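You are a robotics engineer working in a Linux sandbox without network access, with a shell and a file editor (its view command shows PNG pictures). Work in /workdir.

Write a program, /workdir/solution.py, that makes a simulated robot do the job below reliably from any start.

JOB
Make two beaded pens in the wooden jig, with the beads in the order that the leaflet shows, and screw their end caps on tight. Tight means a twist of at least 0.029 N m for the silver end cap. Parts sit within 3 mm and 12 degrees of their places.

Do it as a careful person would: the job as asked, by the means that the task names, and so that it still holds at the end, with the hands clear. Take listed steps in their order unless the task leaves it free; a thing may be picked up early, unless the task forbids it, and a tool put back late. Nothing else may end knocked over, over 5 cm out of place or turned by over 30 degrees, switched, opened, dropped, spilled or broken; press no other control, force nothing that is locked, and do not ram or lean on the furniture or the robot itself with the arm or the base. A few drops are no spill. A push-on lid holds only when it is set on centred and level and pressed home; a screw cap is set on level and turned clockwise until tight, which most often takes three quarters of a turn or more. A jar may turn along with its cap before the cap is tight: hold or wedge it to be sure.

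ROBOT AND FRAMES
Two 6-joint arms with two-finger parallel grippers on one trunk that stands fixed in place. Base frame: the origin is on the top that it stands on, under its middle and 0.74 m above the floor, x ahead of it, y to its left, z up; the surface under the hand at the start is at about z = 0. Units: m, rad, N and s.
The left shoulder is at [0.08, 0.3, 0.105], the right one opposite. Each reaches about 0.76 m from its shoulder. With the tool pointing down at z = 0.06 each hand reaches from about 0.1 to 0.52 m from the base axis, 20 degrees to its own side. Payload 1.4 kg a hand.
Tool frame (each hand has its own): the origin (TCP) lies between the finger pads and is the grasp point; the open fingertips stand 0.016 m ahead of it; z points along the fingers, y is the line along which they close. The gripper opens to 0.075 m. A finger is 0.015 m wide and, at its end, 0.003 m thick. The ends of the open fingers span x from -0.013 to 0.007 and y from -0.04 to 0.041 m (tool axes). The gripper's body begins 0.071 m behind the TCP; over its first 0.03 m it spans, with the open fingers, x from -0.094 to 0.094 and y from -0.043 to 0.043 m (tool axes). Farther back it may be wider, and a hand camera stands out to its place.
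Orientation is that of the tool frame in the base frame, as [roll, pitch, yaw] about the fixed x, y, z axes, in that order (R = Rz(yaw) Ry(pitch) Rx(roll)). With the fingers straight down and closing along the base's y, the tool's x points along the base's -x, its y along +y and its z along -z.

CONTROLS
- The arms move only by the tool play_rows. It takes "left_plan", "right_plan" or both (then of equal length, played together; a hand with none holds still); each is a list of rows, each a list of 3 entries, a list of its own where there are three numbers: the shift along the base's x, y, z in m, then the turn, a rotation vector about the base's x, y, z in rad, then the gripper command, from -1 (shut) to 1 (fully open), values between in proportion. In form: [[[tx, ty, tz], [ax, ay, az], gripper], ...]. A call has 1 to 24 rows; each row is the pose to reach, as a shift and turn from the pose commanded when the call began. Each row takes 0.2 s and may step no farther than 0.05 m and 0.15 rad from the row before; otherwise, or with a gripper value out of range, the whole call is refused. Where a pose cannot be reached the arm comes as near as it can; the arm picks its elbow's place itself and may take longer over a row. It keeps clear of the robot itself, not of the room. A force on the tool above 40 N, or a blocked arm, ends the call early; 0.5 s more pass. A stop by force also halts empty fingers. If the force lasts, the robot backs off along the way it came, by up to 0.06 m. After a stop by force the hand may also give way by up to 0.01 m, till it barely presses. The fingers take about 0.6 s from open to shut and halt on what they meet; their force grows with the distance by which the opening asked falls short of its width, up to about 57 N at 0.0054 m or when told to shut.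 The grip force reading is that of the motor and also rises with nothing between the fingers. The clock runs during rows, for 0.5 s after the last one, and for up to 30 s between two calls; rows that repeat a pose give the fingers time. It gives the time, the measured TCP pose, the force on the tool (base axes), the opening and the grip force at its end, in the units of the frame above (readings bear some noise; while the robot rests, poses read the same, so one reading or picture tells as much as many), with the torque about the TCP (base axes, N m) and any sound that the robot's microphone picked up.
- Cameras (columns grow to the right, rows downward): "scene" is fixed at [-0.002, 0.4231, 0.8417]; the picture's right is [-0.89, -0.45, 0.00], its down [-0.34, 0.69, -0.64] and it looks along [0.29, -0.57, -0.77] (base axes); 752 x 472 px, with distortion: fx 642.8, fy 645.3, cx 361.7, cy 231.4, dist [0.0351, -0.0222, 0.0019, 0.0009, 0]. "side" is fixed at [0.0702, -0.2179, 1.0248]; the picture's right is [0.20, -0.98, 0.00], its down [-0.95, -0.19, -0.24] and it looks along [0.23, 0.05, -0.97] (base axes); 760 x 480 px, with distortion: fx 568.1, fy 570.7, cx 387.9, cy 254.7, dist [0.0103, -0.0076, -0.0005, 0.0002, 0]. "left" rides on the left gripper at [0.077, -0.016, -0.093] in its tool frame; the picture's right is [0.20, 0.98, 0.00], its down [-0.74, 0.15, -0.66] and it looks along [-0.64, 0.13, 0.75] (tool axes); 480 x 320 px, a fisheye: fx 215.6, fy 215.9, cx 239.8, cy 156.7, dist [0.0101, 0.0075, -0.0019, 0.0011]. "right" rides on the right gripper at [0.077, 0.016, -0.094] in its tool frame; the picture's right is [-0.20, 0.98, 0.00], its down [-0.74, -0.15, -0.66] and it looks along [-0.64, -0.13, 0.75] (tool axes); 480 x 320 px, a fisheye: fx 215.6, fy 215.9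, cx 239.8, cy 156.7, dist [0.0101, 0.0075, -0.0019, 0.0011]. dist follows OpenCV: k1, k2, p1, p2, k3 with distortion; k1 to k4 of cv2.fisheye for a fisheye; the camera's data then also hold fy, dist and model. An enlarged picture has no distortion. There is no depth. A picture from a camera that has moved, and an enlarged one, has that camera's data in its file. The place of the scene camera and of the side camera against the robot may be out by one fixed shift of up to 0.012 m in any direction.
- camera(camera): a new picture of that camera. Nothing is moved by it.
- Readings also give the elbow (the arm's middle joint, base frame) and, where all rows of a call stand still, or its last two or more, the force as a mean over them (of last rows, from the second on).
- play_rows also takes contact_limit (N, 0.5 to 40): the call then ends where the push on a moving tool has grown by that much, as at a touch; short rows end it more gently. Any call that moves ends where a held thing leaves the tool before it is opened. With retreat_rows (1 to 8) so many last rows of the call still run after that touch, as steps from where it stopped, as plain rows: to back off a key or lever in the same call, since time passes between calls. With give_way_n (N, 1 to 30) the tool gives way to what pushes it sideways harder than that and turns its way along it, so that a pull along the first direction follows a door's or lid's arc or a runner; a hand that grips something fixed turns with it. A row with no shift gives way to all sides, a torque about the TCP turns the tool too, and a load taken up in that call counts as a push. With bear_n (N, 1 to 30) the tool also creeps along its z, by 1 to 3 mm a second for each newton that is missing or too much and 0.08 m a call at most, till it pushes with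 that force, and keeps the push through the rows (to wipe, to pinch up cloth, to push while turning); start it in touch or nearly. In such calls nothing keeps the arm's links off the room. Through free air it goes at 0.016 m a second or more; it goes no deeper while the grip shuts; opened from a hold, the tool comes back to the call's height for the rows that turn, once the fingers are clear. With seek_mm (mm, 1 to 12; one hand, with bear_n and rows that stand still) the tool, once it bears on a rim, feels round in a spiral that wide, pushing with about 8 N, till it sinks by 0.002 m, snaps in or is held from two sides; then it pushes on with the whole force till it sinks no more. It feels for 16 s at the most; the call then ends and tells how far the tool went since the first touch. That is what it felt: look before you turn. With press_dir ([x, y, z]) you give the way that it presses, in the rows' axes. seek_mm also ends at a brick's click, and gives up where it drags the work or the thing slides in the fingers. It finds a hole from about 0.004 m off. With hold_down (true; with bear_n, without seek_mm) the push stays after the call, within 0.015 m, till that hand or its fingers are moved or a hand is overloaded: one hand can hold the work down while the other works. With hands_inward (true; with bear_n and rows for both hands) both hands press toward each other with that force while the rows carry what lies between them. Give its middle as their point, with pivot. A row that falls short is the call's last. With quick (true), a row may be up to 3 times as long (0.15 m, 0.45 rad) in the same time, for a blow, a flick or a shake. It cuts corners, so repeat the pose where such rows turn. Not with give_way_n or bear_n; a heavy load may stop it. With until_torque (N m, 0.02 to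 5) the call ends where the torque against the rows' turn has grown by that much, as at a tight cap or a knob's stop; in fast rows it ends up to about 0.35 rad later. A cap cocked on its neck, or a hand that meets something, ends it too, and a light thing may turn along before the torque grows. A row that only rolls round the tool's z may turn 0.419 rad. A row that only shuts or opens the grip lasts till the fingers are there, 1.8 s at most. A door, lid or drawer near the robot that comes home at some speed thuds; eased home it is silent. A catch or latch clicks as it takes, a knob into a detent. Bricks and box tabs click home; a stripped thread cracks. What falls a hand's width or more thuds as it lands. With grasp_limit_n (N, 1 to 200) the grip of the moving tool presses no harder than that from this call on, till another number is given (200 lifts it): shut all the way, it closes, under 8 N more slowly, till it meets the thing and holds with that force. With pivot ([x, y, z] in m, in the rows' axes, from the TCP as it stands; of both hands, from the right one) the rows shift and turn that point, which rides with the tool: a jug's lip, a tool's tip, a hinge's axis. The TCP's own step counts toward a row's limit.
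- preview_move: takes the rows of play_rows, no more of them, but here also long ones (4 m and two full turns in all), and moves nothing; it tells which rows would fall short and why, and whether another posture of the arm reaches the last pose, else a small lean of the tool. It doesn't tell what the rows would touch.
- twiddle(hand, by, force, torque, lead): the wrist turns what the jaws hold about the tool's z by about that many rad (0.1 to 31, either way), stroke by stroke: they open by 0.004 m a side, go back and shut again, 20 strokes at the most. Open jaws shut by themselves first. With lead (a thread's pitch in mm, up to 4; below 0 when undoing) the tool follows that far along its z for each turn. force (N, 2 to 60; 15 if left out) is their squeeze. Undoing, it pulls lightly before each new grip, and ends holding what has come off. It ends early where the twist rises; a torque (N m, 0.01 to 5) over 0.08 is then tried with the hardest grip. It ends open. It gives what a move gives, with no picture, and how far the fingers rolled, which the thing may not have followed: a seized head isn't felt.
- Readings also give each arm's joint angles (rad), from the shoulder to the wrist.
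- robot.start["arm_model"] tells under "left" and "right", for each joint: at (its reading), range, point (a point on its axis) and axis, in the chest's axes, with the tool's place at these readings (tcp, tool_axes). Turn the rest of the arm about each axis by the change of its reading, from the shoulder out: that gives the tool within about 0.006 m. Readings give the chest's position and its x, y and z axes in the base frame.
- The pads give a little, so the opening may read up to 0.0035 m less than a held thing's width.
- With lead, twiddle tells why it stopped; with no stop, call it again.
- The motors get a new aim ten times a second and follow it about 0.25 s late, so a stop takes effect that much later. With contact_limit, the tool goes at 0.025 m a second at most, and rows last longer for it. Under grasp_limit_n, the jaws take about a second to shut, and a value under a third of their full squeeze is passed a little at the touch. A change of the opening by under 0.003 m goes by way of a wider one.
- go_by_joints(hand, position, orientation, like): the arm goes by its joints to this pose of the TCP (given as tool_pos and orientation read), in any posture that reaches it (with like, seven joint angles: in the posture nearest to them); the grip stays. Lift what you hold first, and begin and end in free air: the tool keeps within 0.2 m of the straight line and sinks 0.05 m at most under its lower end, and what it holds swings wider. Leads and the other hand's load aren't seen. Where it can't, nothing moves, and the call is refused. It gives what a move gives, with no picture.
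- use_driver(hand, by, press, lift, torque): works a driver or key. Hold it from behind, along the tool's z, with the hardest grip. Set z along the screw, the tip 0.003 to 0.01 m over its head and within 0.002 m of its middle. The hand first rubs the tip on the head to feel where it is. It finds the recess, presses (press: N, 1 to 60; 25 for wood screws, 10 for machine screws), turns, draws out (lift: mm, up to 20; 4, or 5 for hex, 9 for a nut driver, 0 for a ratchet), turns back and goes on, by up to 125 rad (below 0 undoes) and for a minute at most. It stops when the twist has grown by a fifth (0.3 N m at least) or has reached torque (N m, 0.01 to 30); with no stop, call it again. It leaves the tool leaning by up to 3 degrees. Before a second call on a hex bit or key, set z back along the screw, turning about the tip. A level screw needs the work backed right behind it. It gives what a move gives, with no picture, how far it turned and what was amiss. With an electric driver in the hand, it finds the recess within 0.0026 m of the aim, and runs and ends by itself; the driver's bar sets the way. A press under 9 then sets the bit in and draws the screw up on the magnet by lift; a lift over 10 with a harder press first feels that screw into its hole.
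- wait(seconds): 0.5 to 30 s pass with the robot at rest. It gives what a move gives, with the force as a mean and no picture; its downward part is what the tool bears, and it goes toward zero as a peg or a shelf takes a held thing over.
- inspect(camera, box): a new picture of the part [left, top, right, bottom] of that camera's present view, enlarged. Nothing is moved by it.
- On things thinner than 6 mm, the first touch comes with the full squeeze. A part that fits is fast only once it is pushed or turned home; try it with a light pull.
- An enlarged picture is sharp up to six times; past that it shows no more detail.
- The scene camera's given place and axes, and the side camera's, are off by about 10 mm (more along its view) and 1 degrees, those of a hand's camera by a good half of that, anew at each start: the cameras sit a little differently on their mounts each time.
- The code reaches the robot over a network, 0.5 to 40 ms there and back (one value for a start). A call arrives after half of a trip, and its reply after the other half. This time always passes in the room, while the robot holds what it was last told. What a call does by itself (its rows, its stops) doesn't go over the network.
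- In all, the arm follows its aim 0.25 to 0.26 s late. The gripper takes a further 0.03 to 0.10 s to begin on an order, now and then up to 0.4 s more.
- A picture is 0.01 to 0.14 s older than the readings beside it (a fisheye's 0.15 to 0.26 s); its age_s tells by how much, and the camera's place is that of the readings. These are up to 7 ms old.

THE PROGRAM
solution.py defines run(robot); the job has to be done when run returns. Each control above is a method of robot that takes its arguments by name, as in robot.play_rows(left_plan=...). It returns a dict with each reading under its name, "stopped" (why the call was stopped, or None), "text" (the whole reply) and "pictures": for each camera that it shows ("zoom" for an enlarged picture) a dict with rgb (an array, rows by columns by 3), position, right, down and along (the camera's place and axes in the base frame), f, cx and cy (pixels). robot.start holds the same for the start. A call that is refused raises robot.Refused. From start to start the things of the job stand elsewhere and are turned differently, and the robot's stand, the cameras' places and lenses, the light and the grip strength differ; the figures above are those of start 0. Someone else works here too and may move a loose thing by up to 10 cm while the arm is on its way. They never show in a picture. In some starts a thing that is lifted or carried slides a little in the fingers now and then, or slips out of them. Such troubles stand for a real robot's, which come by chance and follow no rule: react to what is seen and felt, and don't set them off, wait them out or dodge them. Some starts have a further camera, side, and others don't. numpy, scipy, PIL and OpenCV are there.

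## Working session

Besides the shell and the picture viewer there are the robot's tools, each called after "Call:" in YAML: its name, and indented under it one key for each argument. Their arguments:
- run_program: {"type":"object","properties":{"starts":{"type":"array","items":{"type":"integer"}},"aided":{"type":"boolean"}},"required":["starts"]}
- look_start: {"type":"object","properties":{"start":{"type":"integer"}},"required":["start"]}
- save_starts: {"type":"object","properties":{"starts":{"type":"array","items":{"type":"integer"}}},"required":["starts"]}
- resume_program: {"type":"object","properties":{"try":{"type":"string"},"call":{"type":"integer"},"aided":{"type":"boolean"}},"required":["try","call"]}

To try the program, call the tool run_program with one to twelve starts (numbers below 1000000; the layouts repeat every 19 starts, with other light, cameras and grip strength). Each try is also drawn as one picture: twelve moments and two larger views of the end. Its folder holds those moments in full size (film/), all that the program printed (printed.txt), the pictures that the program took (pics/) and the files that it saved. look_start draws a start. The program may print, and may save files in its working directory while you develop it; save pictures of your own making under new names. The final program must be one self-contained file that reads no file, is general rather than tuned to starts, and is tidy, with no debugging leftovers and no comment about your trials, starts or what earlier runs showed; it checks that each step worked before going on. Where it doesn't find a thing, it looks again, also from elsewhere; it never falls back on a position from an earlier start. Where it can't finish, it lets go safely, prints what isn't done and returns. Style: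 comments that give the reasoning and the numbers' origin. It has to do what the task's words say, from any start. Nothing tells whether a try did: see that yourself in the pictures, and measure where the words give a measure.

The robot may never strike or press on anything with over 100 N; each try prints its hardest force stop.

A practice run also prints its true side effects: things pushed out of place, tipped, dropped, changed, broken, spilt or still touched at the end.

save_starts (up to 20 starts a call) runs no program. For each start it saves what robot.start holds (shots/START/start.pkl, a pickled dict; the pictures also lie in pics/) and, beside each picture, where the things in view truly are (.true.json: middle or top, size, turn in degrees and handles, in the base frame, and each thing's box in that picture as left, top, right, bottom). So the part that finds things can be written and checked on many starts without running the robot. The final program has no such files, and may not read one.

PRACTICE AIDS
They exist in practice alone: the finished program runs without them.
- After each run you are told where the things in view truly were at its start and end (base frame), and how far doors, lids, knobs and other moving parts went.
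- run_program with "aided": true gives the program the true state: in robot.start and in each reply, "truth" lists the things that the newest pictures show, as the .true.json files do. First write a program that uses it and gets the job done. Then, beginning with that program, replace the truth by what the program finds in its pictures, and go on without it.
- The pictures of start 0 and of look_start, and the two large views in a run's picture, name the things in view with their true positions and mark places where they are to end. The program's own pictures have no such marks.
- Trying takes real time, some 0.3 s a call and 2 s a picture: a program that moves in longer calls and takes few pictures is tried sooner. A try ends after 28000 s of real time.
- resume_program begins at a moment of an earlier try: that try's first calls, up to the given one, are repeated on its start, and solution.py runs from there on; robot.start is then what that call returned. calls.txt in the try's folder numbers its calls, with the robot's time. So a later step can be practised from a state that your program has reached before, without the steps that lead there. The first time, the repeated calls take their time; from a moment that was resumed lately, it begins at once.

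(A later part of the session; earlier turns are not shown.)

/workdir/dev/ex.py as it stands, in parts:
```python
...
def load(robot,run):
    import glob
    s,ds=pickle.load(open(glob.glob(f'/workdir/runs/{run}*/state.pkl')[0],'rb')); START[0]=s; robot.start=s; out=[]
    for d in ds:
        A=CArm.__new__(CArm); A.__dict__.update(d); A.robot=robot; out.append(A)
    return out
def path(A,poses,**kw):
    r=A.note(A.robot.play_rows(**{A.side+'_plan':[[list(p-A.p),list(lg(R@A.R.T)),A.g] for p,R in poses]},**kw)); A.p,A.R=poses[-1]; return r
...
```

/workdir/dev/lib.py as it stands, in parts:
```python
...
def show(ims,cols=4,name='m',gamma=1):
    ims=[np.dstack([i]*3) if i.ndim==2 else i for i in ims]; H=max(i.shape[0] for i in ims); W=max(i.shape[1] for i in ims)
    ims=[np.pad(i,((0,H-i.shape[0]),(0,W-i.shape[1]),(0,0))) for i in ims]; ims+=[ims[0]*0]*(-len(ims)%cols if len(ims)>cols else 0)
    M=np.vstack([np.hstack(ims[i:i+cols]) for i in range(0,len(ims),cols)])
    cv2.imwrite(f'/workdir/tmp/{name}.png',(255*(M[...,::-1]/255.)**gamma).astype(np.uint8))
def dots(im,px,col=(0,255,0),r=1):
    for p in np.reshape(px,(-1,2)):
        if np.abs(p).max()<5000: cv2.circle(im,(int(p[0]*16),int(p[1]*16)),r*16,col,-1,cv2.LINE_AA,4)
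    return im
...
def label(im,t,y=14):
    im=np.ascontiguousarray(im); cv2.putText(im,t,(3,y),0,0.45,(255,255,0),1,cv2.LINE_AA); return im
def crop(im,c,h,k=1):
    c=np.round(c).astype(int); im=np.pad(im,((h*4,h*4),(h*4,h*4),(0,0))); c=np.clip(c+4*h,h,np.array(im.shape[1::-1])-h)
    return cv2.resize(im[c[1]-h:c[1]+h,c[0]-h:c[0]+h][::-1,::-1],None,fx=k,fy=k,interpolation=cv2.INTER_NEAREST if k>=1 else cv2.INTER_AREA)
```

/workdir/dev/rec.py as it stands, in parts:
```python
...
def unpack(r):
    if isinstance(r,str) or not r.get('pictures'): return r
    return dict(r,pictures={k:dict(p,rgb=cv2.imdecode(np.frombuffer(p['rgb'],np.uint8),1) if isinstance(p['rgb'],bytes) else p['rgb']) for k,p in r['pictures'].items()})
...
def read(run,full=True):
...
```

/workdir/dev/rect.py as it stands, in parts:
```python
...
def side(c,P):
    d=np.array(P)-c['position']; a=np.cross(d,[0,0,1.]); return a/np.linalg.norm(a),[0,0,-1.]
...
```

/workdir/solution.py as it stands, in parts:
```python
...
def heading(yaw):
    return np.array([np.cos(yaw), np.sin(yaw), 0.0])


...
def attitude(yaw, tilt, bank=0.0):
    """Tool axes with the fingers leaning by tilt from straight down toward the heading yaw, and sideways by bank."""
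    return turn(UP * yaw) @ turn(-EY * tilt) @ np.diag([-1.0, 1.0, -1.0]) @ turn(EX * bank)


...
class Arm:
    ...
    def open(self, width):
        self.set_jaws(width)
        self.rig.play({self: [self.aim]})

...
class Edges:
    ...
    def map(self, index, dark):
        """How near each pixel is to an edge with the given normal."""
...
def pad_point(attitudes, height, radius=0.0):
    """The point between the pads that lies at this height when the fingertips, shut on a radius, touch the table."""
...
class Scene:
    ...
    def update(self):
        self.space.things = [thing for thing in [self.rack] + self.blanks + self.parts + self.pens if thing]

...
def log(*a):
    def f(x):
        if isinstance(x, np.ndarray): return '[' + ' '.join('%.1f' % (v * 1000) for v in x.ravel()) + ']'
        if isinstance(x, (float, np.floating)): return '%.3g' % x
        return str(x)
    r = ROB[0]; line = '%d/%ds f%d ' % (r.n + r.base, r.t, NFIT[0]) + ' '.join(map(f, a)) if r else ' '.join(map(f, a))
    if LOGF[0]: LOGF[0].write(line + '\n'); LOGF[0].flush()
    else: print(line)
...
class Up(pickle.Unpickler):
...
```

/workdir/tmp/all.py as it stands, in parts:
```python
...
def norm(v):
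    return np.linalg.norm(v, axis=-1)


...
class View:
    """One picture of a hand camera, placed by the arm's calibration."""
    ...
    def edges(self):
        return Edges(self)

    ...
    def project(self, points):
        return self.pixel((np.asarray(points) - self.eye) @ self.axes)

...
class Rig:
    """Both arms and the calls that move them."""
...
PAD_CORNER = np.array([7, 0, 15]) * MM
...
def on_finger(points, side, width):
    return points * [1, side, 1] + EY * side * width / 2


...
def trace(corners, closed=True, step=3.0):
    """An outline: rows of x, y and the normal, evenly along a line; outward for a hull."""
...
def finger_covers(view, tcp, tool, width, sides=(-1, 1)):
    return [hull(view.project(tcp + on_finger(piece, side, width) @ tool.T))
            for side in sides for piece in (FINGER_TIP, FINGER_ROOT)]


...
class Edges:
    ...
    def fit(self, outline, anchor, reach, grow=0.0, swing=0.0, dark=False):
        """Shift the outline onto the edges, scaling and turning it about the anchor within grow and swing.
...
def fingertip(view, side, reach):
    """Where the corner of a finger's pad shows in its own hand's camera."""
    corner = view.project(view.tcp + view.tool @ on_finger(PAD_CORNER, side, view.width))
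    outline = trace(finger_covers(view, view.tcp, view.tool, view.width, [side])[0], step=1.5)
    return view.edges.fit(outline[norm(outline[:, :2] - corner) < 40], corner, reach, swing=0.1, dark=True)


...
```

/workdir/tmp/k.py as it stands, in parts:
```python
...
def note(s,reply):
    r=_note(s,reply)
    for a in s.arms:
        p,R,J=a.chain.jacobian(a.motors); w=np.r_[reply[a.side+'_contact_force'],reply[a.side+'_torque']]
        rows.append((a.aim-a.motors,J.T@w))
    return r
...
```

```bash
cd /workdir; ls runs | tail -12; cat dev/lg.sh dev/fm2.py dev/fm3.py dev/off.py dev/rec.py; dev/lg.sh 049_start194 'STEP|TROUBLE|pick|seen|width|down|examined|axis|chart|put|on ' 150 | sed -n 1,200p | tail -90
```

```text
047_start109
047_start146
048_start108
048_start109
048_start135
048_start146
049_start190
049_start191
049_start193
049_start194
049_start197
049_start203
#!/bin/bash
# lg.sh RUN [pattern] : short view of a log
for d in /workdir/runs/$1*; do echo "== $(basename $d)"; grep -E "${2:-TROUBLE|Error|Trouble:|Lost:|END|LEFT}" $d/log.txt | cut -c1-${3:-150}; done
"""montage from several runs: fm2.py cols size RUN:a:b ..."""
import sys,glob,cv2,numpy as np
cols=int(sys.argv[1]); H=int(sys.argv[2]); ims=[]
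for a in sys.argv[3:]:
    r,*ab=a.split(':'); d='/workdir/tmp/fit' if r=='tmp' else sorted(glob.glob(f'/workdir/runs/*{r}*'))[-1]+'/fit'
    for i in (range(*map(int,ab)) if len(ab)>1 else [int(ab[0])]):
        im=cv2.imread(f'{d}/{i:03d}.jpg')
        if im is None: continue
        im=cv2.resize(im,(H,H),interpolation=cv2.INTER_AREA); im=(255*(im/255.)**0.8).astype(np.uint8); cv2.putText(im,f'{r[-3:]}:{i}',(3,14),0,0.5,(0,255,255),1); ims.append(im)
ims+=[ims[0]*0]*(-len(ims)%cols); cv2.imwrite('/workdir/tmp/m.png',np.vstack([np.hstack(ims[i:i+cols]) for i in range(0,len(ims),cols)]))
"""centre crops, full size: fm3.py cols half RUN:a:b ..."""
import sys,glob,cv2,numpy as np
cols=int(sys.argv[1]); H=int(sys.argv[2]); ims=[]
for a in sys.argv[3:]:
    r,*ab=a.split(':'); d='/workdir/tmp/fit' if r=='tmp' else sorted(glob.glob(f'/workdir/runs/*{r}*'))[-1]+'/fit'
    for i in (range(*map(int,ab)) if len(ab)>1 else [int(ab[0])]):
        im=cv2.imread(f'{d}/{i:03d}.jpg')
        if im is None: continue
        c=np.array(im.shape[:2])//2; im=np.pad(im,((H,H),(H,H),(0,0)))[c[0]:c[0]+2*H,c[1]:c[1]+2*H]; im=(255*(im/255.)**0.8).astype(np.uint8); cv2.putText(im,f'{r[-3:]}:{i}',(3,14),0,0.5,(0,255,255),1); ims.append(im)
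ims+=[ims[0]*0]*(-len(ims)%cols); cv2.imwrite('/workdir/tmp/m.png',np.vstack([np.hstack(ims[i:i+cols]) for i in range(0,len(ims),cols)]))
"""offline replay: off.py RUN [ck number]"""
import sys,os,glob; sys.path[:0]=['/workdir/dev','/workdir']
os.system('rm -f /workdir/tmp/fit/*')
import solution as S
from rec import *
run=sys.argv[1]; r=Rec(None,run); ck=None
base=int(open(f'/workdir/runs/{run}/log.txt').readline().split('/')[0]); S.CK=''
if len(sys.argv)>2:
    ck=f'{run}/ck{int(sys.argv[2]):04d}.pkl'; r.n=int(sys.argv[2])-base
S.run(r,ck)
"""dev only: record / replay of robot calls"""
import pickle,glob,os,cv2,numpy as np
class Refused(Exception): pass
def pack(r):
    if isinstance(r,str) or not r.get('pictures'): return r
    return dict(r,pictures={k:dict(p,rgb=cv2.imencode('.png',p['rgb'])[1].tobytes()) for k,p in r['pictures'].items()})
def unpack(r):
    if isinstance(r,str) or not r.get('pictures'): return r
    return dict(r,pictures={k:dict(p,rgb=cv2.imdecode(np.frombuffer(p['rgb'],np.uint8),1) if isinstance(p['rgb'],bytes) else p['rgb']) for k,p in r['pictures'].items()})
class Rec:
    def __init__(s,robot,run=None,upto=0):
        s.robot=robot; s.t=0; s.n=0; s.old=[]; s.upto=upto; s.f=None; s.k=0
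        s.Refused=robot.Refused if robot else Refused
        if run:
            s.old=read(run,False); s.start=unpack(s.old.pop(0))
        else: s.start=robot.start
        if robot: s.put(pack(s.start))
    def put(s,x):
        if s.f is None or s.f.tell()>30e6: s.f=open('log%02d.pkl'%s.k,'wb'); s.k+=1
        pickle.dump(x,s.f); s.f.flush()
    def __getattr__(s,name):
        def call(**kw):
            n=s.n
            if s.old and (n<s.upto or not s.robot):
                if n>=len(s.old): raise EOFError('log ends')
                nm,k0,p=s.old[n]; r=unpack(p)
                if nm!=name: raise EOFError(f'replay diverged at {n}: {nm} vs {name}')
            else:
                try: r=getattr(s.robot,name)(**kw)
                except s.Refused as e: r=str(e)
                p=pack(r)
            s.n+=1
            if s.robot: s.put((name,kw,p))
            if isinstance(r,str): raise s.Refused(r)
            s.t=r.get('time',s.t)
            return r
        return call
def read(run,full=True):
    out=[]
    for fn in sorted(glob.glob(f'/workdir/runs/{run}/log*.pkl')):
        f=open(fn,'rb')
        while True:
            try: out.append(pickle.load(f))
            except (EOFError,pickle.UnpicklingError): break
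    return [unpack(out[0])]+[(n,k,unpack(r)) for n,k,r in out[1:]] if full else out
401/383s f65 on 0.728 [1.8 -0.2 1.2] True
401/383s f65 STEP fetch_part yellow bead
401/383s f65 pick [243.9 -183.2 7.0] [0.0 0.0 1000.0] right 0.827 1.22 0.55 True
406/388s f66 seen 0.682 0.5 True [-1.3 -2.9 0.9]
411/393s f66 down [0.8 0.3 1.4]
412/394s f66 width 0.0146
413/396s f66 STEP thread
438/413s f75 on 0.75 [1.6 -0.3 0.9] True
438/413s f75 STEP fetch_part yellow bead
438/413s f75 pick [377.6 -40.7 7.0] [0.0 0.0 1000.0] right 3.96 -0.175 0.25 True
445/421s f76 seen 0.498 0.5 False [-0.2 -4.6 0.8]
448/424s f77 seen 0.784 0.5 True [-0.1 -3.9 1.6]
451/427s f77 down [1.0 1.1 1.2]
452/429s f77 width 0.0144
453/431s f77 STEP thread
475/448s f84 on 0.867 [-0.9 -1.0 1.9] True
475/448s f84 STEP fetch_part pink bead
475/448s f84 pick [425.3 -88.2 6.3] [0.0 0.0 1000.0] left 0.75 -1.22 0.55 True
482/458s f85 seen 0.76 0.5 True [-0.3 5.9 2.8]
484/460s f85 down [1.1 -0.6 0.9]
485/462s f85 width 0.0137
487/463s f85 TROUBLE the load has slipped out of the fingers 
487/463s f85 STEP survey_again
571/536s f85 chart pin217,66 pin427,-90 end414,-216 end322,154
571/536s f85 STEP fetch_part pink bead
571/536s f85 pick [216.8 65.6 6.3] [0.0 0.0 1000.0] left 0.721 -1.05 0.55 True
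576/547s f86 seen 0.83 0.5 True [-2.6 5.5 1.5]
581/551s f86 down [0.6 -0.0 -2.2]
582/553s f86 width 0.0142
583/555s f86 STEP thread
623/584s f97 on 0.715 [-1.6 1.0 0.4] True
623/584s f97 STEP fetch_part pink bead
623/584s f97 pick [427.5 -90.2 6.3] [0.0 0.0 1000.0] left 0.753 -1.22 0.55 True
628/589s f98 seen 0.799 0.5 True [-0.5 4.3 3.8]
632/592s f98 down [1.8 -1.1 1.3]
633/595s f98 width 0.0001
635/597s f98 TROUBLE the fingers missed the pink bead 
635/597s f98 STEP fetch_part pink bead
635/597s f98 pick [427.5 -90.2 6.3] [0.0 0.0 1000.0] left 0.821 -1.57 0.55 True
640/601s f99 seen 0.818 0.495 True [7.3 -1.8 3.3]
643/604s f99 down [1.4 -0.4 0.9]
644/606s f99 width 0
646/608s f99 TROUBLE the fingers missed the pink bead 
646/608s f99 STEP fetch_part pink bead
646/608s f99 pick [427.5 -90.2 6.3] [0.0 0.0 1000.0] right 0.832 1.22 0.55 True
653/619s f100 seen 0.12 -0.25 False [2.5 -5.7 -5.5]
656/622s f101 seen 0.131 -0.247 False [6.0 3.3 -15.1]
660/625s f102 axis 0 [0.0 -707.1 707.1]
660/625s f102 examined [0.0 0.0 1000.0]
660/625s f102 TROUBLE the pink bead is not where it was seen 
660/625s f102 STEP survey_again
744/699s f102 chart pin437,-112 end414,-216 end322,154
744/699s f102 STEP fetch_part pink bead
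744/699s f102 pick [437.1 -112.3 6.3] [0.0 0.0 1000.0] left 0.775 -1.4 0.55 True
749/711s f103 seen 0.772 0.5 True [1.9 7.6 4.2]
752/714s f103 down [1.7 -0.3 -1.0]
753/716s f103 width 0
755/718s f103 TROUBLE the fingers missed the pink bead 
755/718s f103 STEP fetch_part pink bead
755/718s f103 pick [437.1 -112.3 6.3] [0.0 0.0 1000.0] right 0.785 1.05 0.55 True
762/729s f104 seen 0.158 -0.25 False [13.4 -3.8 -2.3]
765/731s f105 seen 0.139 -0.243 False [9.9 -4.3 -10.5]
769/735s f106 axis 0 [0.0 -707.1 707.1]
769/735s f106 examined [0.0 0.0 1000.0]
769/735s f106 TROUBLE the pink bead is not where it was seen 
769/735s f106 STEP survey_again
853/808s f106 chart pin445,-139 end414,-216 end322,154
853/808s f106 STEP fetch_part pink bead
853/808s f106 pick [445.2 -139.0 6.3] [0.0 0.0 1000.0] right 0.76 0.698 0.55 True
858/818s f107 seen 0.747 0.5 True [-0.1 -1.1 2.2]
862/822s f107 down [0.5 0.6 0.7]
863/824s f107 width 0.0154
864/825s f107 STEP thread
900/852s f116 on 0.781 [0.7 -0.1 0.9] True
900/852s f116 STEP fetch_part end cap
900/852s f116 pick [414.0 -216.0 6.5] [0.0 0.0 1000.0] right 0.722 0.175 0.55 True
905/857s f117 seen 0.724 0 True [-4.2 -1.0 1.5]
907/859s f117 down [-0.2 -0.4 1.1]
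908/861s f117 width 0.0118
909/863s f117 STEP thread
943/886s f126 on 0.756 [-0.6 -0.6 3.5] True
943/886s f126 STEP screw
1099/1165s f143 STEP fetch_part end cap
1099/1165s f143 pick [322.0 154.0 6.5] [0.0 0.0 1000.0] right 3.39 0.698 0.55 True
1104/1171s f144 seen 0.681 0 True [-0.1 5.3 11.2]
1106/1173s f144 down [0.2 1.9 3.0]
1107/1174s f144 width 0.0117
1108/1176s f144 STEP thread
1147/1204s f155 on 0.636 [0.7 -0.4 3.4] True
1147/1204s f155 STEP screw
```

```bash
cd /workdir; cat > tmp/g.py <<'E'
import re,glob,sys,numpy as np
sys.path[:0]=['/workdir']
import solution as S
K={'purple':S.PURPLE,'daisy':S.DAISY,'yellow':S.YELLOW,'pink':S.PINK,'end':S.CAP}
def arrs(l): return [np.array(list(map(float,a.split()))) for a in re.findall(r'\[([-\d\. ]+)\]',l)]
for d in sorted(glob.glob('runs/%s*'%sys.argv[1])):
    print(d); cur=None
    for l in open(d+'/log.txt'):
        w=l.split()
        if len(w)<3: continue
        if w[2]=='STEP' and w[3]=='fetch_part': cur=dict(k=w[4])
        if cur is None: continue
        if w[2]=='pick': cur.update(side=w[-5],tilt=float(w[-2]),yaw=float(w[-3]))
        if w[2]=='seen': cur['seen']=arrs(l)[0]
        if w[2]=='down': cur['down']=arrs(l)[0]
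        if w[2]=='width': cur['w']=float(w[3])*1000
        if w[2]=='rod' and 'w' in cur:
            k=K[cur['k']]; R=S.attitude(0,cur['tilt']); pad=S.pad_point(R,k.height/2,k.radius)*1000
            c=arrs(l)[1]+R.T@S.UP*k.height*500; e=R@(c-pad); h=S.heading(cur['yaw'])
            print('%-6s %-5s t%.2f seen fwd %5.1f z %5.1f | down fwd %4.1f z %4.1f | w-2r %4.1f | held: fwd %5.1f side %4.1f up %5.1f'%(cur['k'],cur['side'],cur['tilt'],cur['seen']@h,cur['seen'][2],cur['down']@h,cur['down'][2],cur['w']-k.radius*2000,*e)); cur=None
E
python3 tmp/g.py 049
```

```text
runs/049_start190
purple left  t0.55 seen fwd  -0.3 z   1.0 | down fwd  0.1 z  0.2 | w-2r -0.5 | held: fwd  -0.1 side  0.0 up  -0.6
purple left  t0.55 seen fwd  -2.9 z   1.7 | down fwd  0.2 z  0.1 | w-2r -0.7 | held: fwd  -1.6 side -0.1 up  -0.1
daisy  right t0.55 seen fwd  -3.8 z   1.5 | down fwd  0.4 z  1.1 | w-2r -0.6 | held: fwd  -0.8 side -0.2 up  -0.7
daisy  left  t0.55 seen fwd  -2.9 z   1.3 | down fwd -0.6 z  0.4 | w-2r -1.4 | held: fwd  -2.0 side -0.1 up  -0.3
runs/049_start191
purple right t0.55 seen fwd  -1.0 z   2.4 | down fwd -0.5 z  0.8 | w-2r -0.4 | held: fwd   1.8 side -0.4 up  -2.2
purple left  t0.55 seen fwd   1.5 z   2.6 | down fwd  0.7 z  2.0 | w-2r -1.3 | held: fwd  -6.5 side -0.2 up  -0.2
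daisy  left  t0.55 seen fwd  -3.0 z   2.9 | down fwd  0.7 z  1.8 | w-2r -1.4 | held: fwd  -4.7 side  0.2 up  -1.3
daisy  right t0.55 seen fwd  -1.0 z   2.6 | down fwd -0.1 z  1.8 | w-2r -0.2 | held: fwd  -0.8 side -0.5 up  -2.9
yellow left  t0.55 seen fwd   0.2 z   2.6 | down fwd  0.2 z  1.7 | w-2r -0.9 | held: fwd  -3.3 side  0.1 up  -1.3
yellow left  t0.66 seen fwd   0.4 z   3.1 | down fwd -0.8 z  1.7 | w-2r -0.5 | held: fwd  -2.2 side  0.0 up  -0.4
pink   left  t0.35 seen fwd   1.0 z   2.1 | down fwd  0.0 z  2.3 | w-2r -0.9 | held: fwd  -1.6 side  0.1 up  -1.1
pink   left  t0.66 seen fwd   0.4 z   5.3 | down fwd  1.6 z  0.8 | w-2r -0.4 | held: fwd  -4.0 side -0.1 up  -0.3
end    left  t0.55 seen fwd  -4.2 z   3.7 | down fwd  0.9 z  1.2 | w-2r -1.0 | held: fwd  -2.2 side  0.1 up  -1.1
end    left  t0.55 seen fwd  -2.4 z   3.2 | down fwd  0.6 z  1.3 | w-2r -0.8 | held: fwd  -1.7 side  0.2 up  -0.5
runs/049_start193
purple left  t0.55 seen fwd  -1.8 z   2.9 | down fwd -1.0 z  0.4 | w-2r -0.6 | held: fwd   1.0 side  0.1 up  -1.3
purple right t0.55 seen fwd   1.3 z   3.5 | down fwd -0.2 z  1.2 | w-2r -1.8 | held: fwd   1.3 side -0.3 up  -2.4
daisy  right t0.55 seen fwd  -3.6 z   3.0 | down fwd  1.5 z  0.9 | w-2r -1.1 | held: fwd  -1.2 side -0.3 up  -1.6
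daisy  left  t0.55 seen fwd  -3.4 z   3.6 | down fwd  0.0 z  0.3 | w-2r -1.3 | held: fwd   0.0 side  0.0 up  -0.3
yellow right t0.55 seen fwd  -2.3 z   3.1 | down fwd -0.1 z  1.2 | w-2r -1.2 | held: fwd   1.6 side -0.3 up  -2.1
yellow right t0.55 seen fwd  -0.2 z   2.5 | down fwd  1.2 z  1.3 | w-2r -1.0 | held: fwd   0.7 side -0.4 up  -2.5
pink   right t0.55 seen fwd   1.5 z   6.5 | down fwd -0.6 z  1.8 | w-2r -1.1 | held: fwd  -2.5 side -0.2 up  -1.6
pink   left  t0.55 seen fwd  -4.0 z   2.7 | down fwd  0.6 z  0.3 | w-2r -0.8 | held: fwd  -1.7 side  0.0 up  -0.4
end    right t0.55 seen fwd  -3.4 z   3.2 | down fwd  1.7 z  4.9 | w-2r -1.2 | held: fwd   2.4 side -0.1 up  -5.8
end    left  t0.55 seen fwd  -3.1 z   2.6 | down fwd -0.1 z  0.9 | w-2r -0.3 | held: fwd  -0.5 side  0.2 up  -0.7
runs/049_start194
purple left  t0.55 seen fwd  -6.3 z   2.4 | down fwd -3.3 z -7.4 | w-2r -1.3 | held: fwd   3.5 side  0.5 up   6.6
purple left  t0.55 seen fwd  -7.3 z   2.8 | down fwd  0.6 z -2.8 | w-2r -1.6 | held: fwd   2.7 side  0.4 up   3.1
daisy  right t0.55 seen fwd   0.2 z   1.1 | down fwd -1.5 z  1.3 | w-2r -0.2 | held: fwd   1.3 side -0.4 up  -1.5
daisy  right t0.55 seen fwd  -2.8 z   0.9 | down fwd  0.0 z  1.9 | w-2r -0.7 | held: fwd  -0.6 side -0.4 up  -1.8
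yellow right t0.55 seen fwd  -3.2 z   0.9 | down fwd  0.6 z  1.4 | w-2r -0.4 | held: fwd   0.5 side -0.4 up  -1.6
yellow right t0.25 seen fwd   0.6 z   1.6 | down fwd  0.8 z  1.2 | w-2r -0.6 | held: fwd   2.1 side -0.7 up  -3.1
pink   left  t0.55 seen fwd  -6.1 z   1.5 | down fwd  0.3 z -2.2 | w-2r -1.7 | held: fwd   2.9 side  0.7 up   2.2
pink   right t0.55 seen fwd  -0.8 z   2.2 | down fwd  0.8 z  0.7 | w-2r -0.5 | held: fwd   1.3 side -0.3 up  -1.7
end    right t0.55 seen fwd  -4.3 z   1.5 | down fwd -0.3 z  1.1 | w-2r -1.0 | held: fwd   1.9 side -0.4 up  -1.3
end    right t0.55 seen fwd   3.3 z  11.2 | down fwd  1.4 z  3.0 | w-2r -1.1 | held: fwd  -3.1 side -0.7 up  -1.7
runs/049_start197
purple right t0.55 seen fwd   1.9 z   2.2 | down fwd -0.6 z  1.2 | w-2r -0.8 | held: fwd  -0.1 side -0.2 up  -1.3
purple left  t0.55 seen fwd  -1.7 z   0.5 | down fwd -0.9 z -0.0 | w-2r -1.0 | held: fwd  -0.7 side  0.0 up  -0.2
daisy  right t0.55 seen fwd  -2.9 z   3.3 | down fwd  0.2 z  1.2 | w-2r -1.2 | held: fwd  -0.3 side -0.2 up  -1.7
daisy  left  t0.55 seen fwd  -2.7 z   3.0 | down fwd  0.0 z -0.3 | w-2r -0.5 | held: fwd   0.6 side  0.0 up  -0.5
yellow left  t0.55 seen fwd  -2.0 z  -0.4 | down fwd  1.0 z  0.8 | w-2r -0.5 | held: fwd  -0.0 side  0.2 up  -0.2
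yellow left  t0.55 seen fwd  -0.1 z   1.9 | down fwd  0.5 z  1.0 | w-2r -0.6 | held: fwd  -2.8 side  0.0 up   0.2
pink   left  t0.55 seen fwd   0.3 z   1.8 | down fwd  1.3 z -0.1 | w-2r -0.3 | held: fwd  -1.3 side  0.0 up  -0.2
pink   right t0.55 seen fwd  -7.1 z   2.5 | down fwd  0.4 z  0.6 | w-2r -1.0 | held: fwd   1.5 side -0.3 up  -1.6
pink   right t0.55 seen fwd  -0.5 z   4.1 | down fwd -0.8 z  0.6 | w-2r -0.8 | held: fwd   1.5 side -0.3 up  -1.8
end    right t0.55 seen fwd  -4.5 z   3.3 | down fwd  0.8 z  0.9 | w-2r -1.0 | held: fwd  -0.5 side -0.5 up  -1.7
end    right t0.55 seen fwd  -2.5 z   1.6 | down fwd  1.5 z  0.6 | w-2r -0.8 | held: fwd  -0.0 side -0.4 up  -1.7
runs/049_start203
purple right t0.55 seen fwd   0.3 z   2.0 | down fwd -0.4 z  0.5 | w-2r -0.1 | held: fwd  -3.4 side  0.2 up  -0.3
```

```bash
cd /workdir; python3 dev/fm2.py 6 260 049_start194:0:6 049_start191:0:6 049_start193:0:6; cat > tmp/c.py <<'E'
import sys,glob,numpy as np
sys.path[:0]=['/workdir/dev','/workdir']
import solution as S
np.set_printoptions(precision=1,suppress=True,linewidth=200)
for d in sorted(glob.glob('runs/%s*'%sys.argv[1])):
    ck=sorted(glob.glob(d+'/ck*.pkl'))[0]; job=S.Up(open(ck,'rb')).load()
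    for a in job.rig.arms:
        e=a.errors*1000; print(d[-3:],a.side[0],'off',e[:6],'flex',e[7:11],'cam',e[12:15],e[15:18],'base',e[18:21],'tips',sum(s.view.arm is a for _,s in job.scene.calibration.tips))
E
python3 tmp/c.py 049
```

```text
190 l off [ -1.1  31.    5.1  38.7 -17.8   4.2] flex [0.8 2.4 7.3 7.6] cam [-9.2  2.8  1.9] [ -5.1 -20.3  -4.7] base [12.9  2.6  1.3] tips 4
190 r off [  8.2  16.   -2.2 -38.3  32.3  32.6] flex [-5.6 -0.2  4.5 -4.4] cam [-4.9 -5.2  1.7] [-9.4 -0.  -9.1] base [-8.7 -1.5  3.1] tips 4
191 l off [  8.2  11.1  -8.9 -31.9  15.1  43.6] flex [-5.3 -7.9 10.4 10.6] cam [ 7.1 -3.3 -2.1] [ -7.1 -14.5  -6.6] base [-9.2  2.8  4. ] tips 4
191 r off [15.  -0.1  2.2 54.9 66.  19.1] flex [-3.4  1.4  5.5 -0.8] cam [-1.1 -2.5  3.9] [-3.3 -4.   6.5] base [12.6 -0.1 -0. ] tips 4
193 l off [ -7.4  16.6   6.6  67.4 -40.9  48.7] flex [-3.3  4.  13.   2.7] cam [-2.   3.4  5.7] [-4.9 -1.5 11.1] base [18.1  6.5 -0. ] tips 4
193 r off [  7.2  23.9   3.5   5.4  22.6 -14.4] flex [-14.5   1.9  -5.    0.4] cam [ 4.5 -4.3  3.6] [ 9.6 -7.1 -9.2] base [ 1.8 -3.   4.2] tips 4
194 l off [  0.1  -6.3  19.9  53.4   8.9 -17.9] flex [  4.8  15.3 -28.4  -2.6] cam [  8.  -5. -12.] [ 7.3 -2.4 -3.4] base [16.7  0.9 -6.3] tips 3
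194 r off [  0.1  22.8   2.5   9.5  -0.7 -21.1] flex [-7.   0.6 33.   0.4] cam [ 3.4  1.7 -8.9] [ 0.6 -0.5 -1. ] base [ 3.9 -1.3  2.4] tips 4
197 l off [-3.4 17.3  4.2 55.7 -3.2 21.7] flex [-6.4  0.1 22.5  2.8] cam [ 1.7  1.2 12.1] [-7.6  2.2 -3. ] base [14.7  5.1 -0.4] tips 4
197 r off [ -9.9   0.9  -4.7 -64.4 -69.7  -2.3] flex [-6.  -3.3 -1.3  6.9] cam [ 0.9  3.3 10.7] [ 4.2 -9.  -8.5] base [-15.3  -8.3   3.8] tips 4
203 l off [-12.    7.2  -6.6 -72.7 -37.9 -34.9] flex [-8.6 -5.6 43.   1.7] cam [ 8.4 -3.7 -5.2] [ -5.8   5.3 -10.5] base [-16.6   3.1   3. ] tips 4
203 r off [-12.   10.4  -3.7 -36.4 -27.6  -0.8] flex [ 1.4 -1.9  0.7  7.3] cam [ 0.6 -0.7  4.2] [  1.4 -11.7  -6.1] base [-7.5 -2.9  4.7] tips 4
```

View /workdir/tmp/m.png

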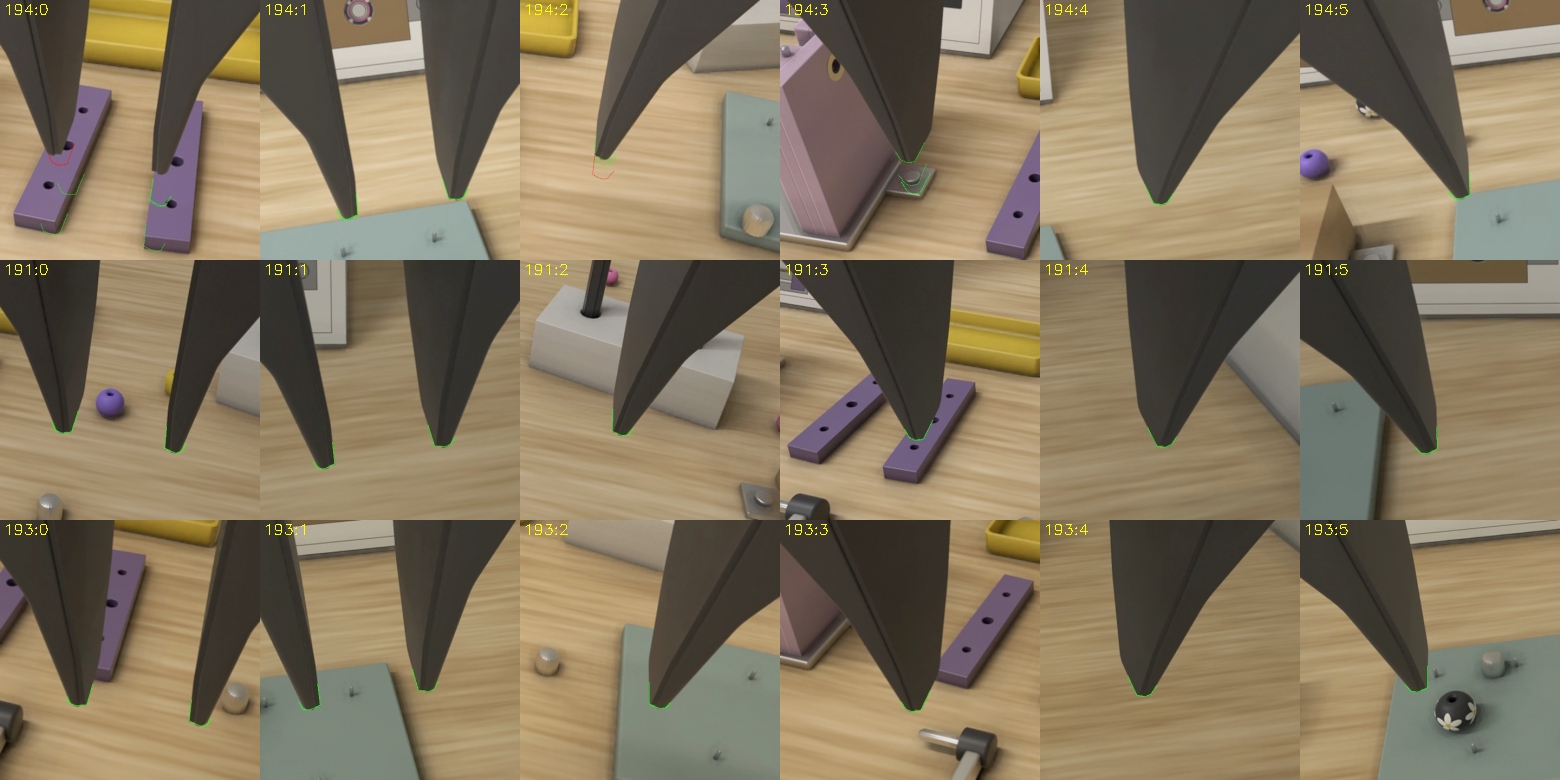

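```bash
cd /workdir; ls runs/*/log00.pkl | wc -l; ls runs/*/log00.pkl | sed 's/runs\///; s/\/log00.pkl//' | tr '\n' ' '; du -sh runs; df -h . | tail -1; cat dev/lib.py | head -60
```

```text
61
032_start101 032_start102 032_start105 032_start108 032_start109 032_start110 032_start111 032_start113 032_start96 032_start97 033_start105 033_start96 033_start97 034_start101 034_start111 034_start96 035_start96 036_start102 036_start108 036_start109 036_start97 037_start102 038_start102 039_start102 040_start102 041_start102 041_start108 041_start109 041_start97 042_start108 043_start108 044_start102 044_start105 044_start108 044_start110 044_start116 044_start121 044_start124 044_start127 044_start129 044_start97 045_start135 045_start140 045_start143 045_start146 046_start108 046_start109 046_start135 046_start146 047_start109 047_start146 048_start108 048_start109 048_start135 048_start146 049_start190 049_start191 049_start193 049_start194 049_start197 049_start203 7.3G	runs
/dev/vda        252G  9.0G   73G  12% /
import sys,glob,pickle,json,time; sys.path.insert(0,'/workdir/dev')
from rec import *
exec(compile(''.join(open(f).read() for f in sorted(glob.glob('/workdir/src/*.py'))),'/workdir/tmp/all.py','exec'))
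open('/workdir/tmp/all.py','w').write(''.join(open(f).read() for f in sorted(glob.glob('/workdir/src/*.py'))))
np.set_printoptions(precision=2,suppress=True,linewidth=190)
def views(run):
    log=read(run); rob=type('R',(),{'start':log[0]}); rig=Rig(rob); V=[]
    for n,k,r in log[1:]:
        if isinstance(r,str): continue
        if n in('camera','inspect'):
            a=rig.arms[k['camera']=='right']; p=r['pictures']['zoom' if n=='inspect' else a.side]; v=View(a,p); v.pic=p; v.n=len(V); V.append(v)
        elif 'left_tool_pos' in r: rig.note(r)
    return rig,V
def truth(s):
    T={}
    for f in glob.glob(f'/workdir/shots/{s%19}/pics/*.true.json'):
        for t in json.load(open(f))['things']: T[(t['name'],tuple(t['centre']))]=t
    return list(T.values())
def show(ims,cols=4,name='m',gamma=1):
    ims=[np.dstack([i]*3) if i.ndim==2 else i for i in ims]; H=max(i.shape[0] for i in ims); W=max(i.shape[1] for i in ims)
    ims=[np.pad(i,((0,H-i.shape[0]),(0,W-i.shape[1]),(0,0))) for i in ims]; ims+=[ims[0]*0]*(-len(ims)%cols if len(ims)>cols else 0)
    M=np.vstack([np.hstack(ims[i:i+cols]) for i in range(0,len(ims),cols)])
    cv2.imwrite(f'/workdir/tmp/{name}.png',(255*(M[...,::-1]/255.)**gamma).astype(np.uint8))
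def dots(im,px,col=(0,255,0),r=1):
    for p in np.reshape(px,(-1,2)):
        if np.abs(p).max()<5000: cv2.circle(im,(int(p[0]*16),int(p[1]*16)),r*16,col,-1,cv2.LINE_AA,4)
    return im
import os
if os.path.exists('/workdir/tmp/m.png'): os.remove('/workdir/tmp/m.png')
def draw(v,ol,f=None,anchor=None,im=None,col=(0,255,0)):
    im=v.rgb.copy() if im is None else im; p=ol[:,:2]
    if f is not None:
        z=((p-anchor)@[1,1j])*f.scale*np.exp(1j*f.turn); p=np.c_[z.real,z.imag]+f.pixel
    for x,y in np.round(p).astype(int):
        if 0<=x<im.shape[1] and 0<=y<im.shape[0]: im[y,x]=col
    return im
def label(im,t,y=14):
    im=np.ascontiguousarray(im); cv2.putText(im,t,(3,y),0,0.45,(255,255,0),1,cv2.LINE_AA); return im
def crop(im,c,h,k=1):
    c=np.round(c).astype(int); im=np.pad(im,((h*4,h*4),(h*4,h*4),(0,0))); c=np.clip(c+4*h,h,np.array(im.shape[1::-1])-h)
    return cv2.resize(im[c[1]-h:c[1]+h,c[0]-h:c[0]+h][::-1,::-1],None,fx=k,fy=k,interpolation=cv2.INTER_NEAREST if k>=1 else cv2.INTER_AREA)
```

```bash
cd /workdir; cat > tmp/f0.py <<'E'
import sys; sys.path.insert(0,'dev')
from rec import *
import glob,pickle,os
out={}
for d in sorted(glob.glob('runs/0[34]*')):
    s=int(d.split('start')[1]); fn=d+'/log00.pkl'
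    if s in out or not os.path.exists(fn): continue
    f=open(fn,'rb'); L=[]
    try:
        for i in range(75): L.append(pickle.load(f))
    except Exception: pass
    names=[x[0] for x in L[1:]]
    if names.count('camera')>=20 and names[:14].count('inspect')>=2 and L[0].get('time',1)<0.1:
        out[s]=L; print(d,names[:16].count('inspect'),end='; ')
pickle.dump(out,open('tmp/first.pkl','wb'))
E
python3 tmp/f0.py; ls -la tmp/first.pkl
```

```text
runs/033_start105 6; runs/033_start96 6; runs/033_start97 6; runs/034_start101 6; runs/034_start111 6; runs/036_start102 6; runs/036_start108 6; runs/036_start109 6; runs/044_start110 6; runs/044_start116 6; runs/044_start121 6; runs/044_start124 6; runs/044_start127 6; runs/044_start129 6; runs/045_start135 6; runs/045_start140 6; runs/045_start143 6; runs/045_start146 6; runs/049_start190 6; runs/049_start191 6; runs/049_start193 6; runs/049_start194 6; runs/049_start197 6; runs/049_start203 6; -rw-r--r-- 1 agent agent 200037755 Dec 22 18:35 tmp/first.pkl
```

```bash
cd /workdir; cat > tmp/f1.py <<'E'
exec(open('dev/lib.py').read())
D=pickle.load(open('tmp/first.pkl','rb'))
def fviews(L):
    rob=type('R',(),{'start':unpack(L[0])}); rig=Rig(rob); V=[]
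    for n,k,r in L[1:18]:
        if isinstance(r,str): continue
        if n=='inspect':
            a=rig.arms[k['camera']=='right']; V.append(View(a,unpack(r)['pictures']['zoom']))
        elif 'left_tool_pos' in r: rig.note(r)
    return list(zip(V[:6],[(-1,1),(-1,1),(-1,),(1,),(-1,),(1,)]))
def fingertip2(view, side):
    corner = view.project(view.tcp + view.tool @ on_finger(PAD_CORNER, side, view.width))
    outline = trace(finger_covers(view, view.tcp, view.tool, view.width, [side])[0], step=1.5)
    outline = outline[norm(outline[:, :2] - corner) < 100]
    value = cv2.blur(view.rgb.max(2), (3,3)).astype(np.float32)
    dark = np.clip(2.5 - value / np.percentile(value, 15), 0, 1)
    kernel = np.zeros((241,241), np.float32)
    for depth in (-6, -3, 3, 6):
        x, y = np.round(outline[:, :2] - corner + 120 + depth * outline[:, 2:]).astype(int).T
        kernel[y, x] = -np.sign(depth)/2/len(outline)
    score = cv2.filter2D(dark, -1, kernel, borderType=cv2.BORDER_REPLICATE)
    grid = np.dstack(np.meshgrid(*map(np.arange, view.size)))
    score = score * (norm(grid - corner) < 170)
    start = grid.reshape(-1, 2)[score.argmax()]
    tip = outline[norm(outline[:, :2] - corner) < 40] + np.r_[start - corner, 0, 0]
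    return view.edges.fit(tip, start.astype(float), 8, swing=0.1, dark=True), score.max(), start, corner
ims=[]
for s,L in D.items():
    row=[]
    for v,sides in fviews(L):
        for side in sides:
            f0=fingertip(v,side,170); f,sc,st,c=fingertip2(v,side)
            row.append('%.2f/%.2f/%d%s'%(sc,f.share,norm(f.pixel-st),'' if norm(f.pixel-f0.pixel)<1.5 else '!%d'%norm(f.pixel-f0.pixel)))
            if norm(f.pixel-f0.pixel)>=1.5 or sc<0.5: ims.append(label(crop(dots(dots(v.rgb.copy(),f0.pixel,(255,0,0),2),f.pixel,(0,255,0),2),f.pixel,120),str(s)))
    print(s,*row)
show(ims[:24],6)
E
python3 tmp/f1.py
```

```text
105 0.90/0.71/3 0.98/0.85/1 0.97/0.87/2 0.92/0.82/2 0.97/0.88/1 0.97/0.88/1 0.97/0.78/2 0.98/0.90/1
96 0.81/0.63/13!130 0.87/0.74/4 0.81/0.62/9!2 0.81/0.61/6!10 0.77/0.73/5 0.91/0.89/1 0.90/0.89/1 0.91/0.77/1
97 0.79/0.61/16!15 0.81/0.63/9!5 0.96/0.87/3 0.95/0.87/1 0.74/0.63/7!6 0.74/0.82/2 0.96/0.69/1 0.87/0.79/1
101 0.71/0.45/3!29 0.85/0.75/2 0.95/0.78/2 0.82/0.66/2 0.49/0.49/4!28 0.79/0.92/2 0.98/0.91/2 0.97/0.77/1
111 0.88/0.79/3 0.79/0.84/0 0.97/0.84/1 0.84/0.68/2 0.80/0.78/1 0.56/0.72/3 0.97/0.87/1 0.55/0.77/1
102 0.77/0.61/9!9 0.96/0.79/2 0.78/0.60/10!4 0.80/0.61/9!12 0.66/0.62/5!5 0.97/0.91/2 0.87/0.89/2 0.94/0.77/1
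108 0.82/0.71/1 0.90/0.85/4 0.69/0.59/11!8 0.75/0.61/7!18 0.64/0.85/1 0.97/0.85/3 0.68/0.80/3 0.86/0.74/2
109 0.75/0.78/3 0.98/0.86/2 0.85/0.74/2 0.78/0.63/11!12 0.85/0.86/4 0.96/0.82/2 0.93/0.90/3 0.62/0.62/4!35
110 0.78/0.62/3!14 0.55/0.54/1!9 0.97/0.76/0 0.77/0.61/12!9 0.83/0.79/2 0.72/0.83/3 0.97/0.91/2 0.78/0.62/8!5
116 0.84/0.83/4 0.76/0.84/2 0.98/0.82/1 0.76/0.63/13!8 0.69/0.82/4 0.67/0.67/1!195 0.97/0.89/1 0.68/0.61/8!7
121 0.74/0.45/1!30 0.93/0.75/2 0.75/0.62/9!2 0.80/0.63/14!12 0.61/0.61/9!7 0.94/0.91/2 0.89/0.90/2 0.76/0.68/10
124 0.85/0.71/2 0.96/0.87/0 0.96/0.81/2 0.82/0.68/2 0.79/0.75/3 0.97/0.85/2 0.98/0.90/1 0.93/0.80/2
127 0.79/0.61/12!11 0.85/0.72/5 0.94/0.80/2 0.80/0.68/3 0.60/0.68/4 0.90/0.90/2 0.97/0.90/2 0.82/0.75/1
129 0.80/0.61/10!12 0.69/0.74/9 0.77/0.78/3 0.80/0.62/4!8 0.76/0.75/1 0.87/0.89/2 0.88/0.88/1 0.96/0.89/1
135 0.78/0.61/12!13 0.85/0.74/2 0.96/0.88/1 0.88/0.79/1 0.65/0.61/10!9 0.76/0.74/1 0.98/0.82/2 0.91/0.89/1
140 0.74/0.46/3!28 0.97/0.77/2 0.79/0.74/10 0.81/0.61/7!7 0.66/0.62/10!10 0.97/0.91/1 0.93/0.91/2 0.98/0.89/0
143 0.82/0.66/3 0.87/0.75/4 0.76/0.62/8!4 0.75/0.61/13!15 0.94/0.79/0 0.95/0.91/2 0.83/0.88/3 0.76/0.73/2
146 0.89/0.73/2 0.98/0.85/1 0.86/0.73/6 0.73/0.59/11!21 0.70/0.86/0 0.98/0.86/2 0.82/0.81/1 0.51/0.58/4!16
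190 0.81/1.00/2!39 0.90/0.80/0 0.85/0.83/2 0.85/0.69/1 0.97/0.87/0 0.70/0.78/1 0.98/0.88/2 0.98/0.88/0
191 0.79/0.61/14!13 0.88/0.74/5 0.90/0.83/3 0.82/0.69/2 0.69/0.62/8!6 0.81/0.84/1 0.97/0.89/2 0.90/0.87/0
193 0.86/0.70/3 0.79/0.83/2 0.77/0.72/11 0.80/0.61/9!9 0.67/0.89/2 0.91/0.87/2 0.87/0.89/1 0.92/0.84/2
194 0.70/0.47/2!173 0.73/0.55/2!147 0.88/0.72/5 0.82/0.63/14!15 0.60/0.60/7!10 0.37/0.88/1 0.93/0.90/1 0.79/0.62/8!7
197 0.87/0.81/1 0.93/0.84/2 0.98/0.87/1 0.84/0.81/3 0.53/0.89/1 0.94/0.82/2 0.97/0.78/2 0.87/0.84/1
203 0.79/0.63/14!14 0.87/0.73/4 0.95/0.84/2 0.84/0.70/2 0.58/0.61/8!9 0.88/0.88/2 0.98/0.89/1 0.93/0.82/2
```

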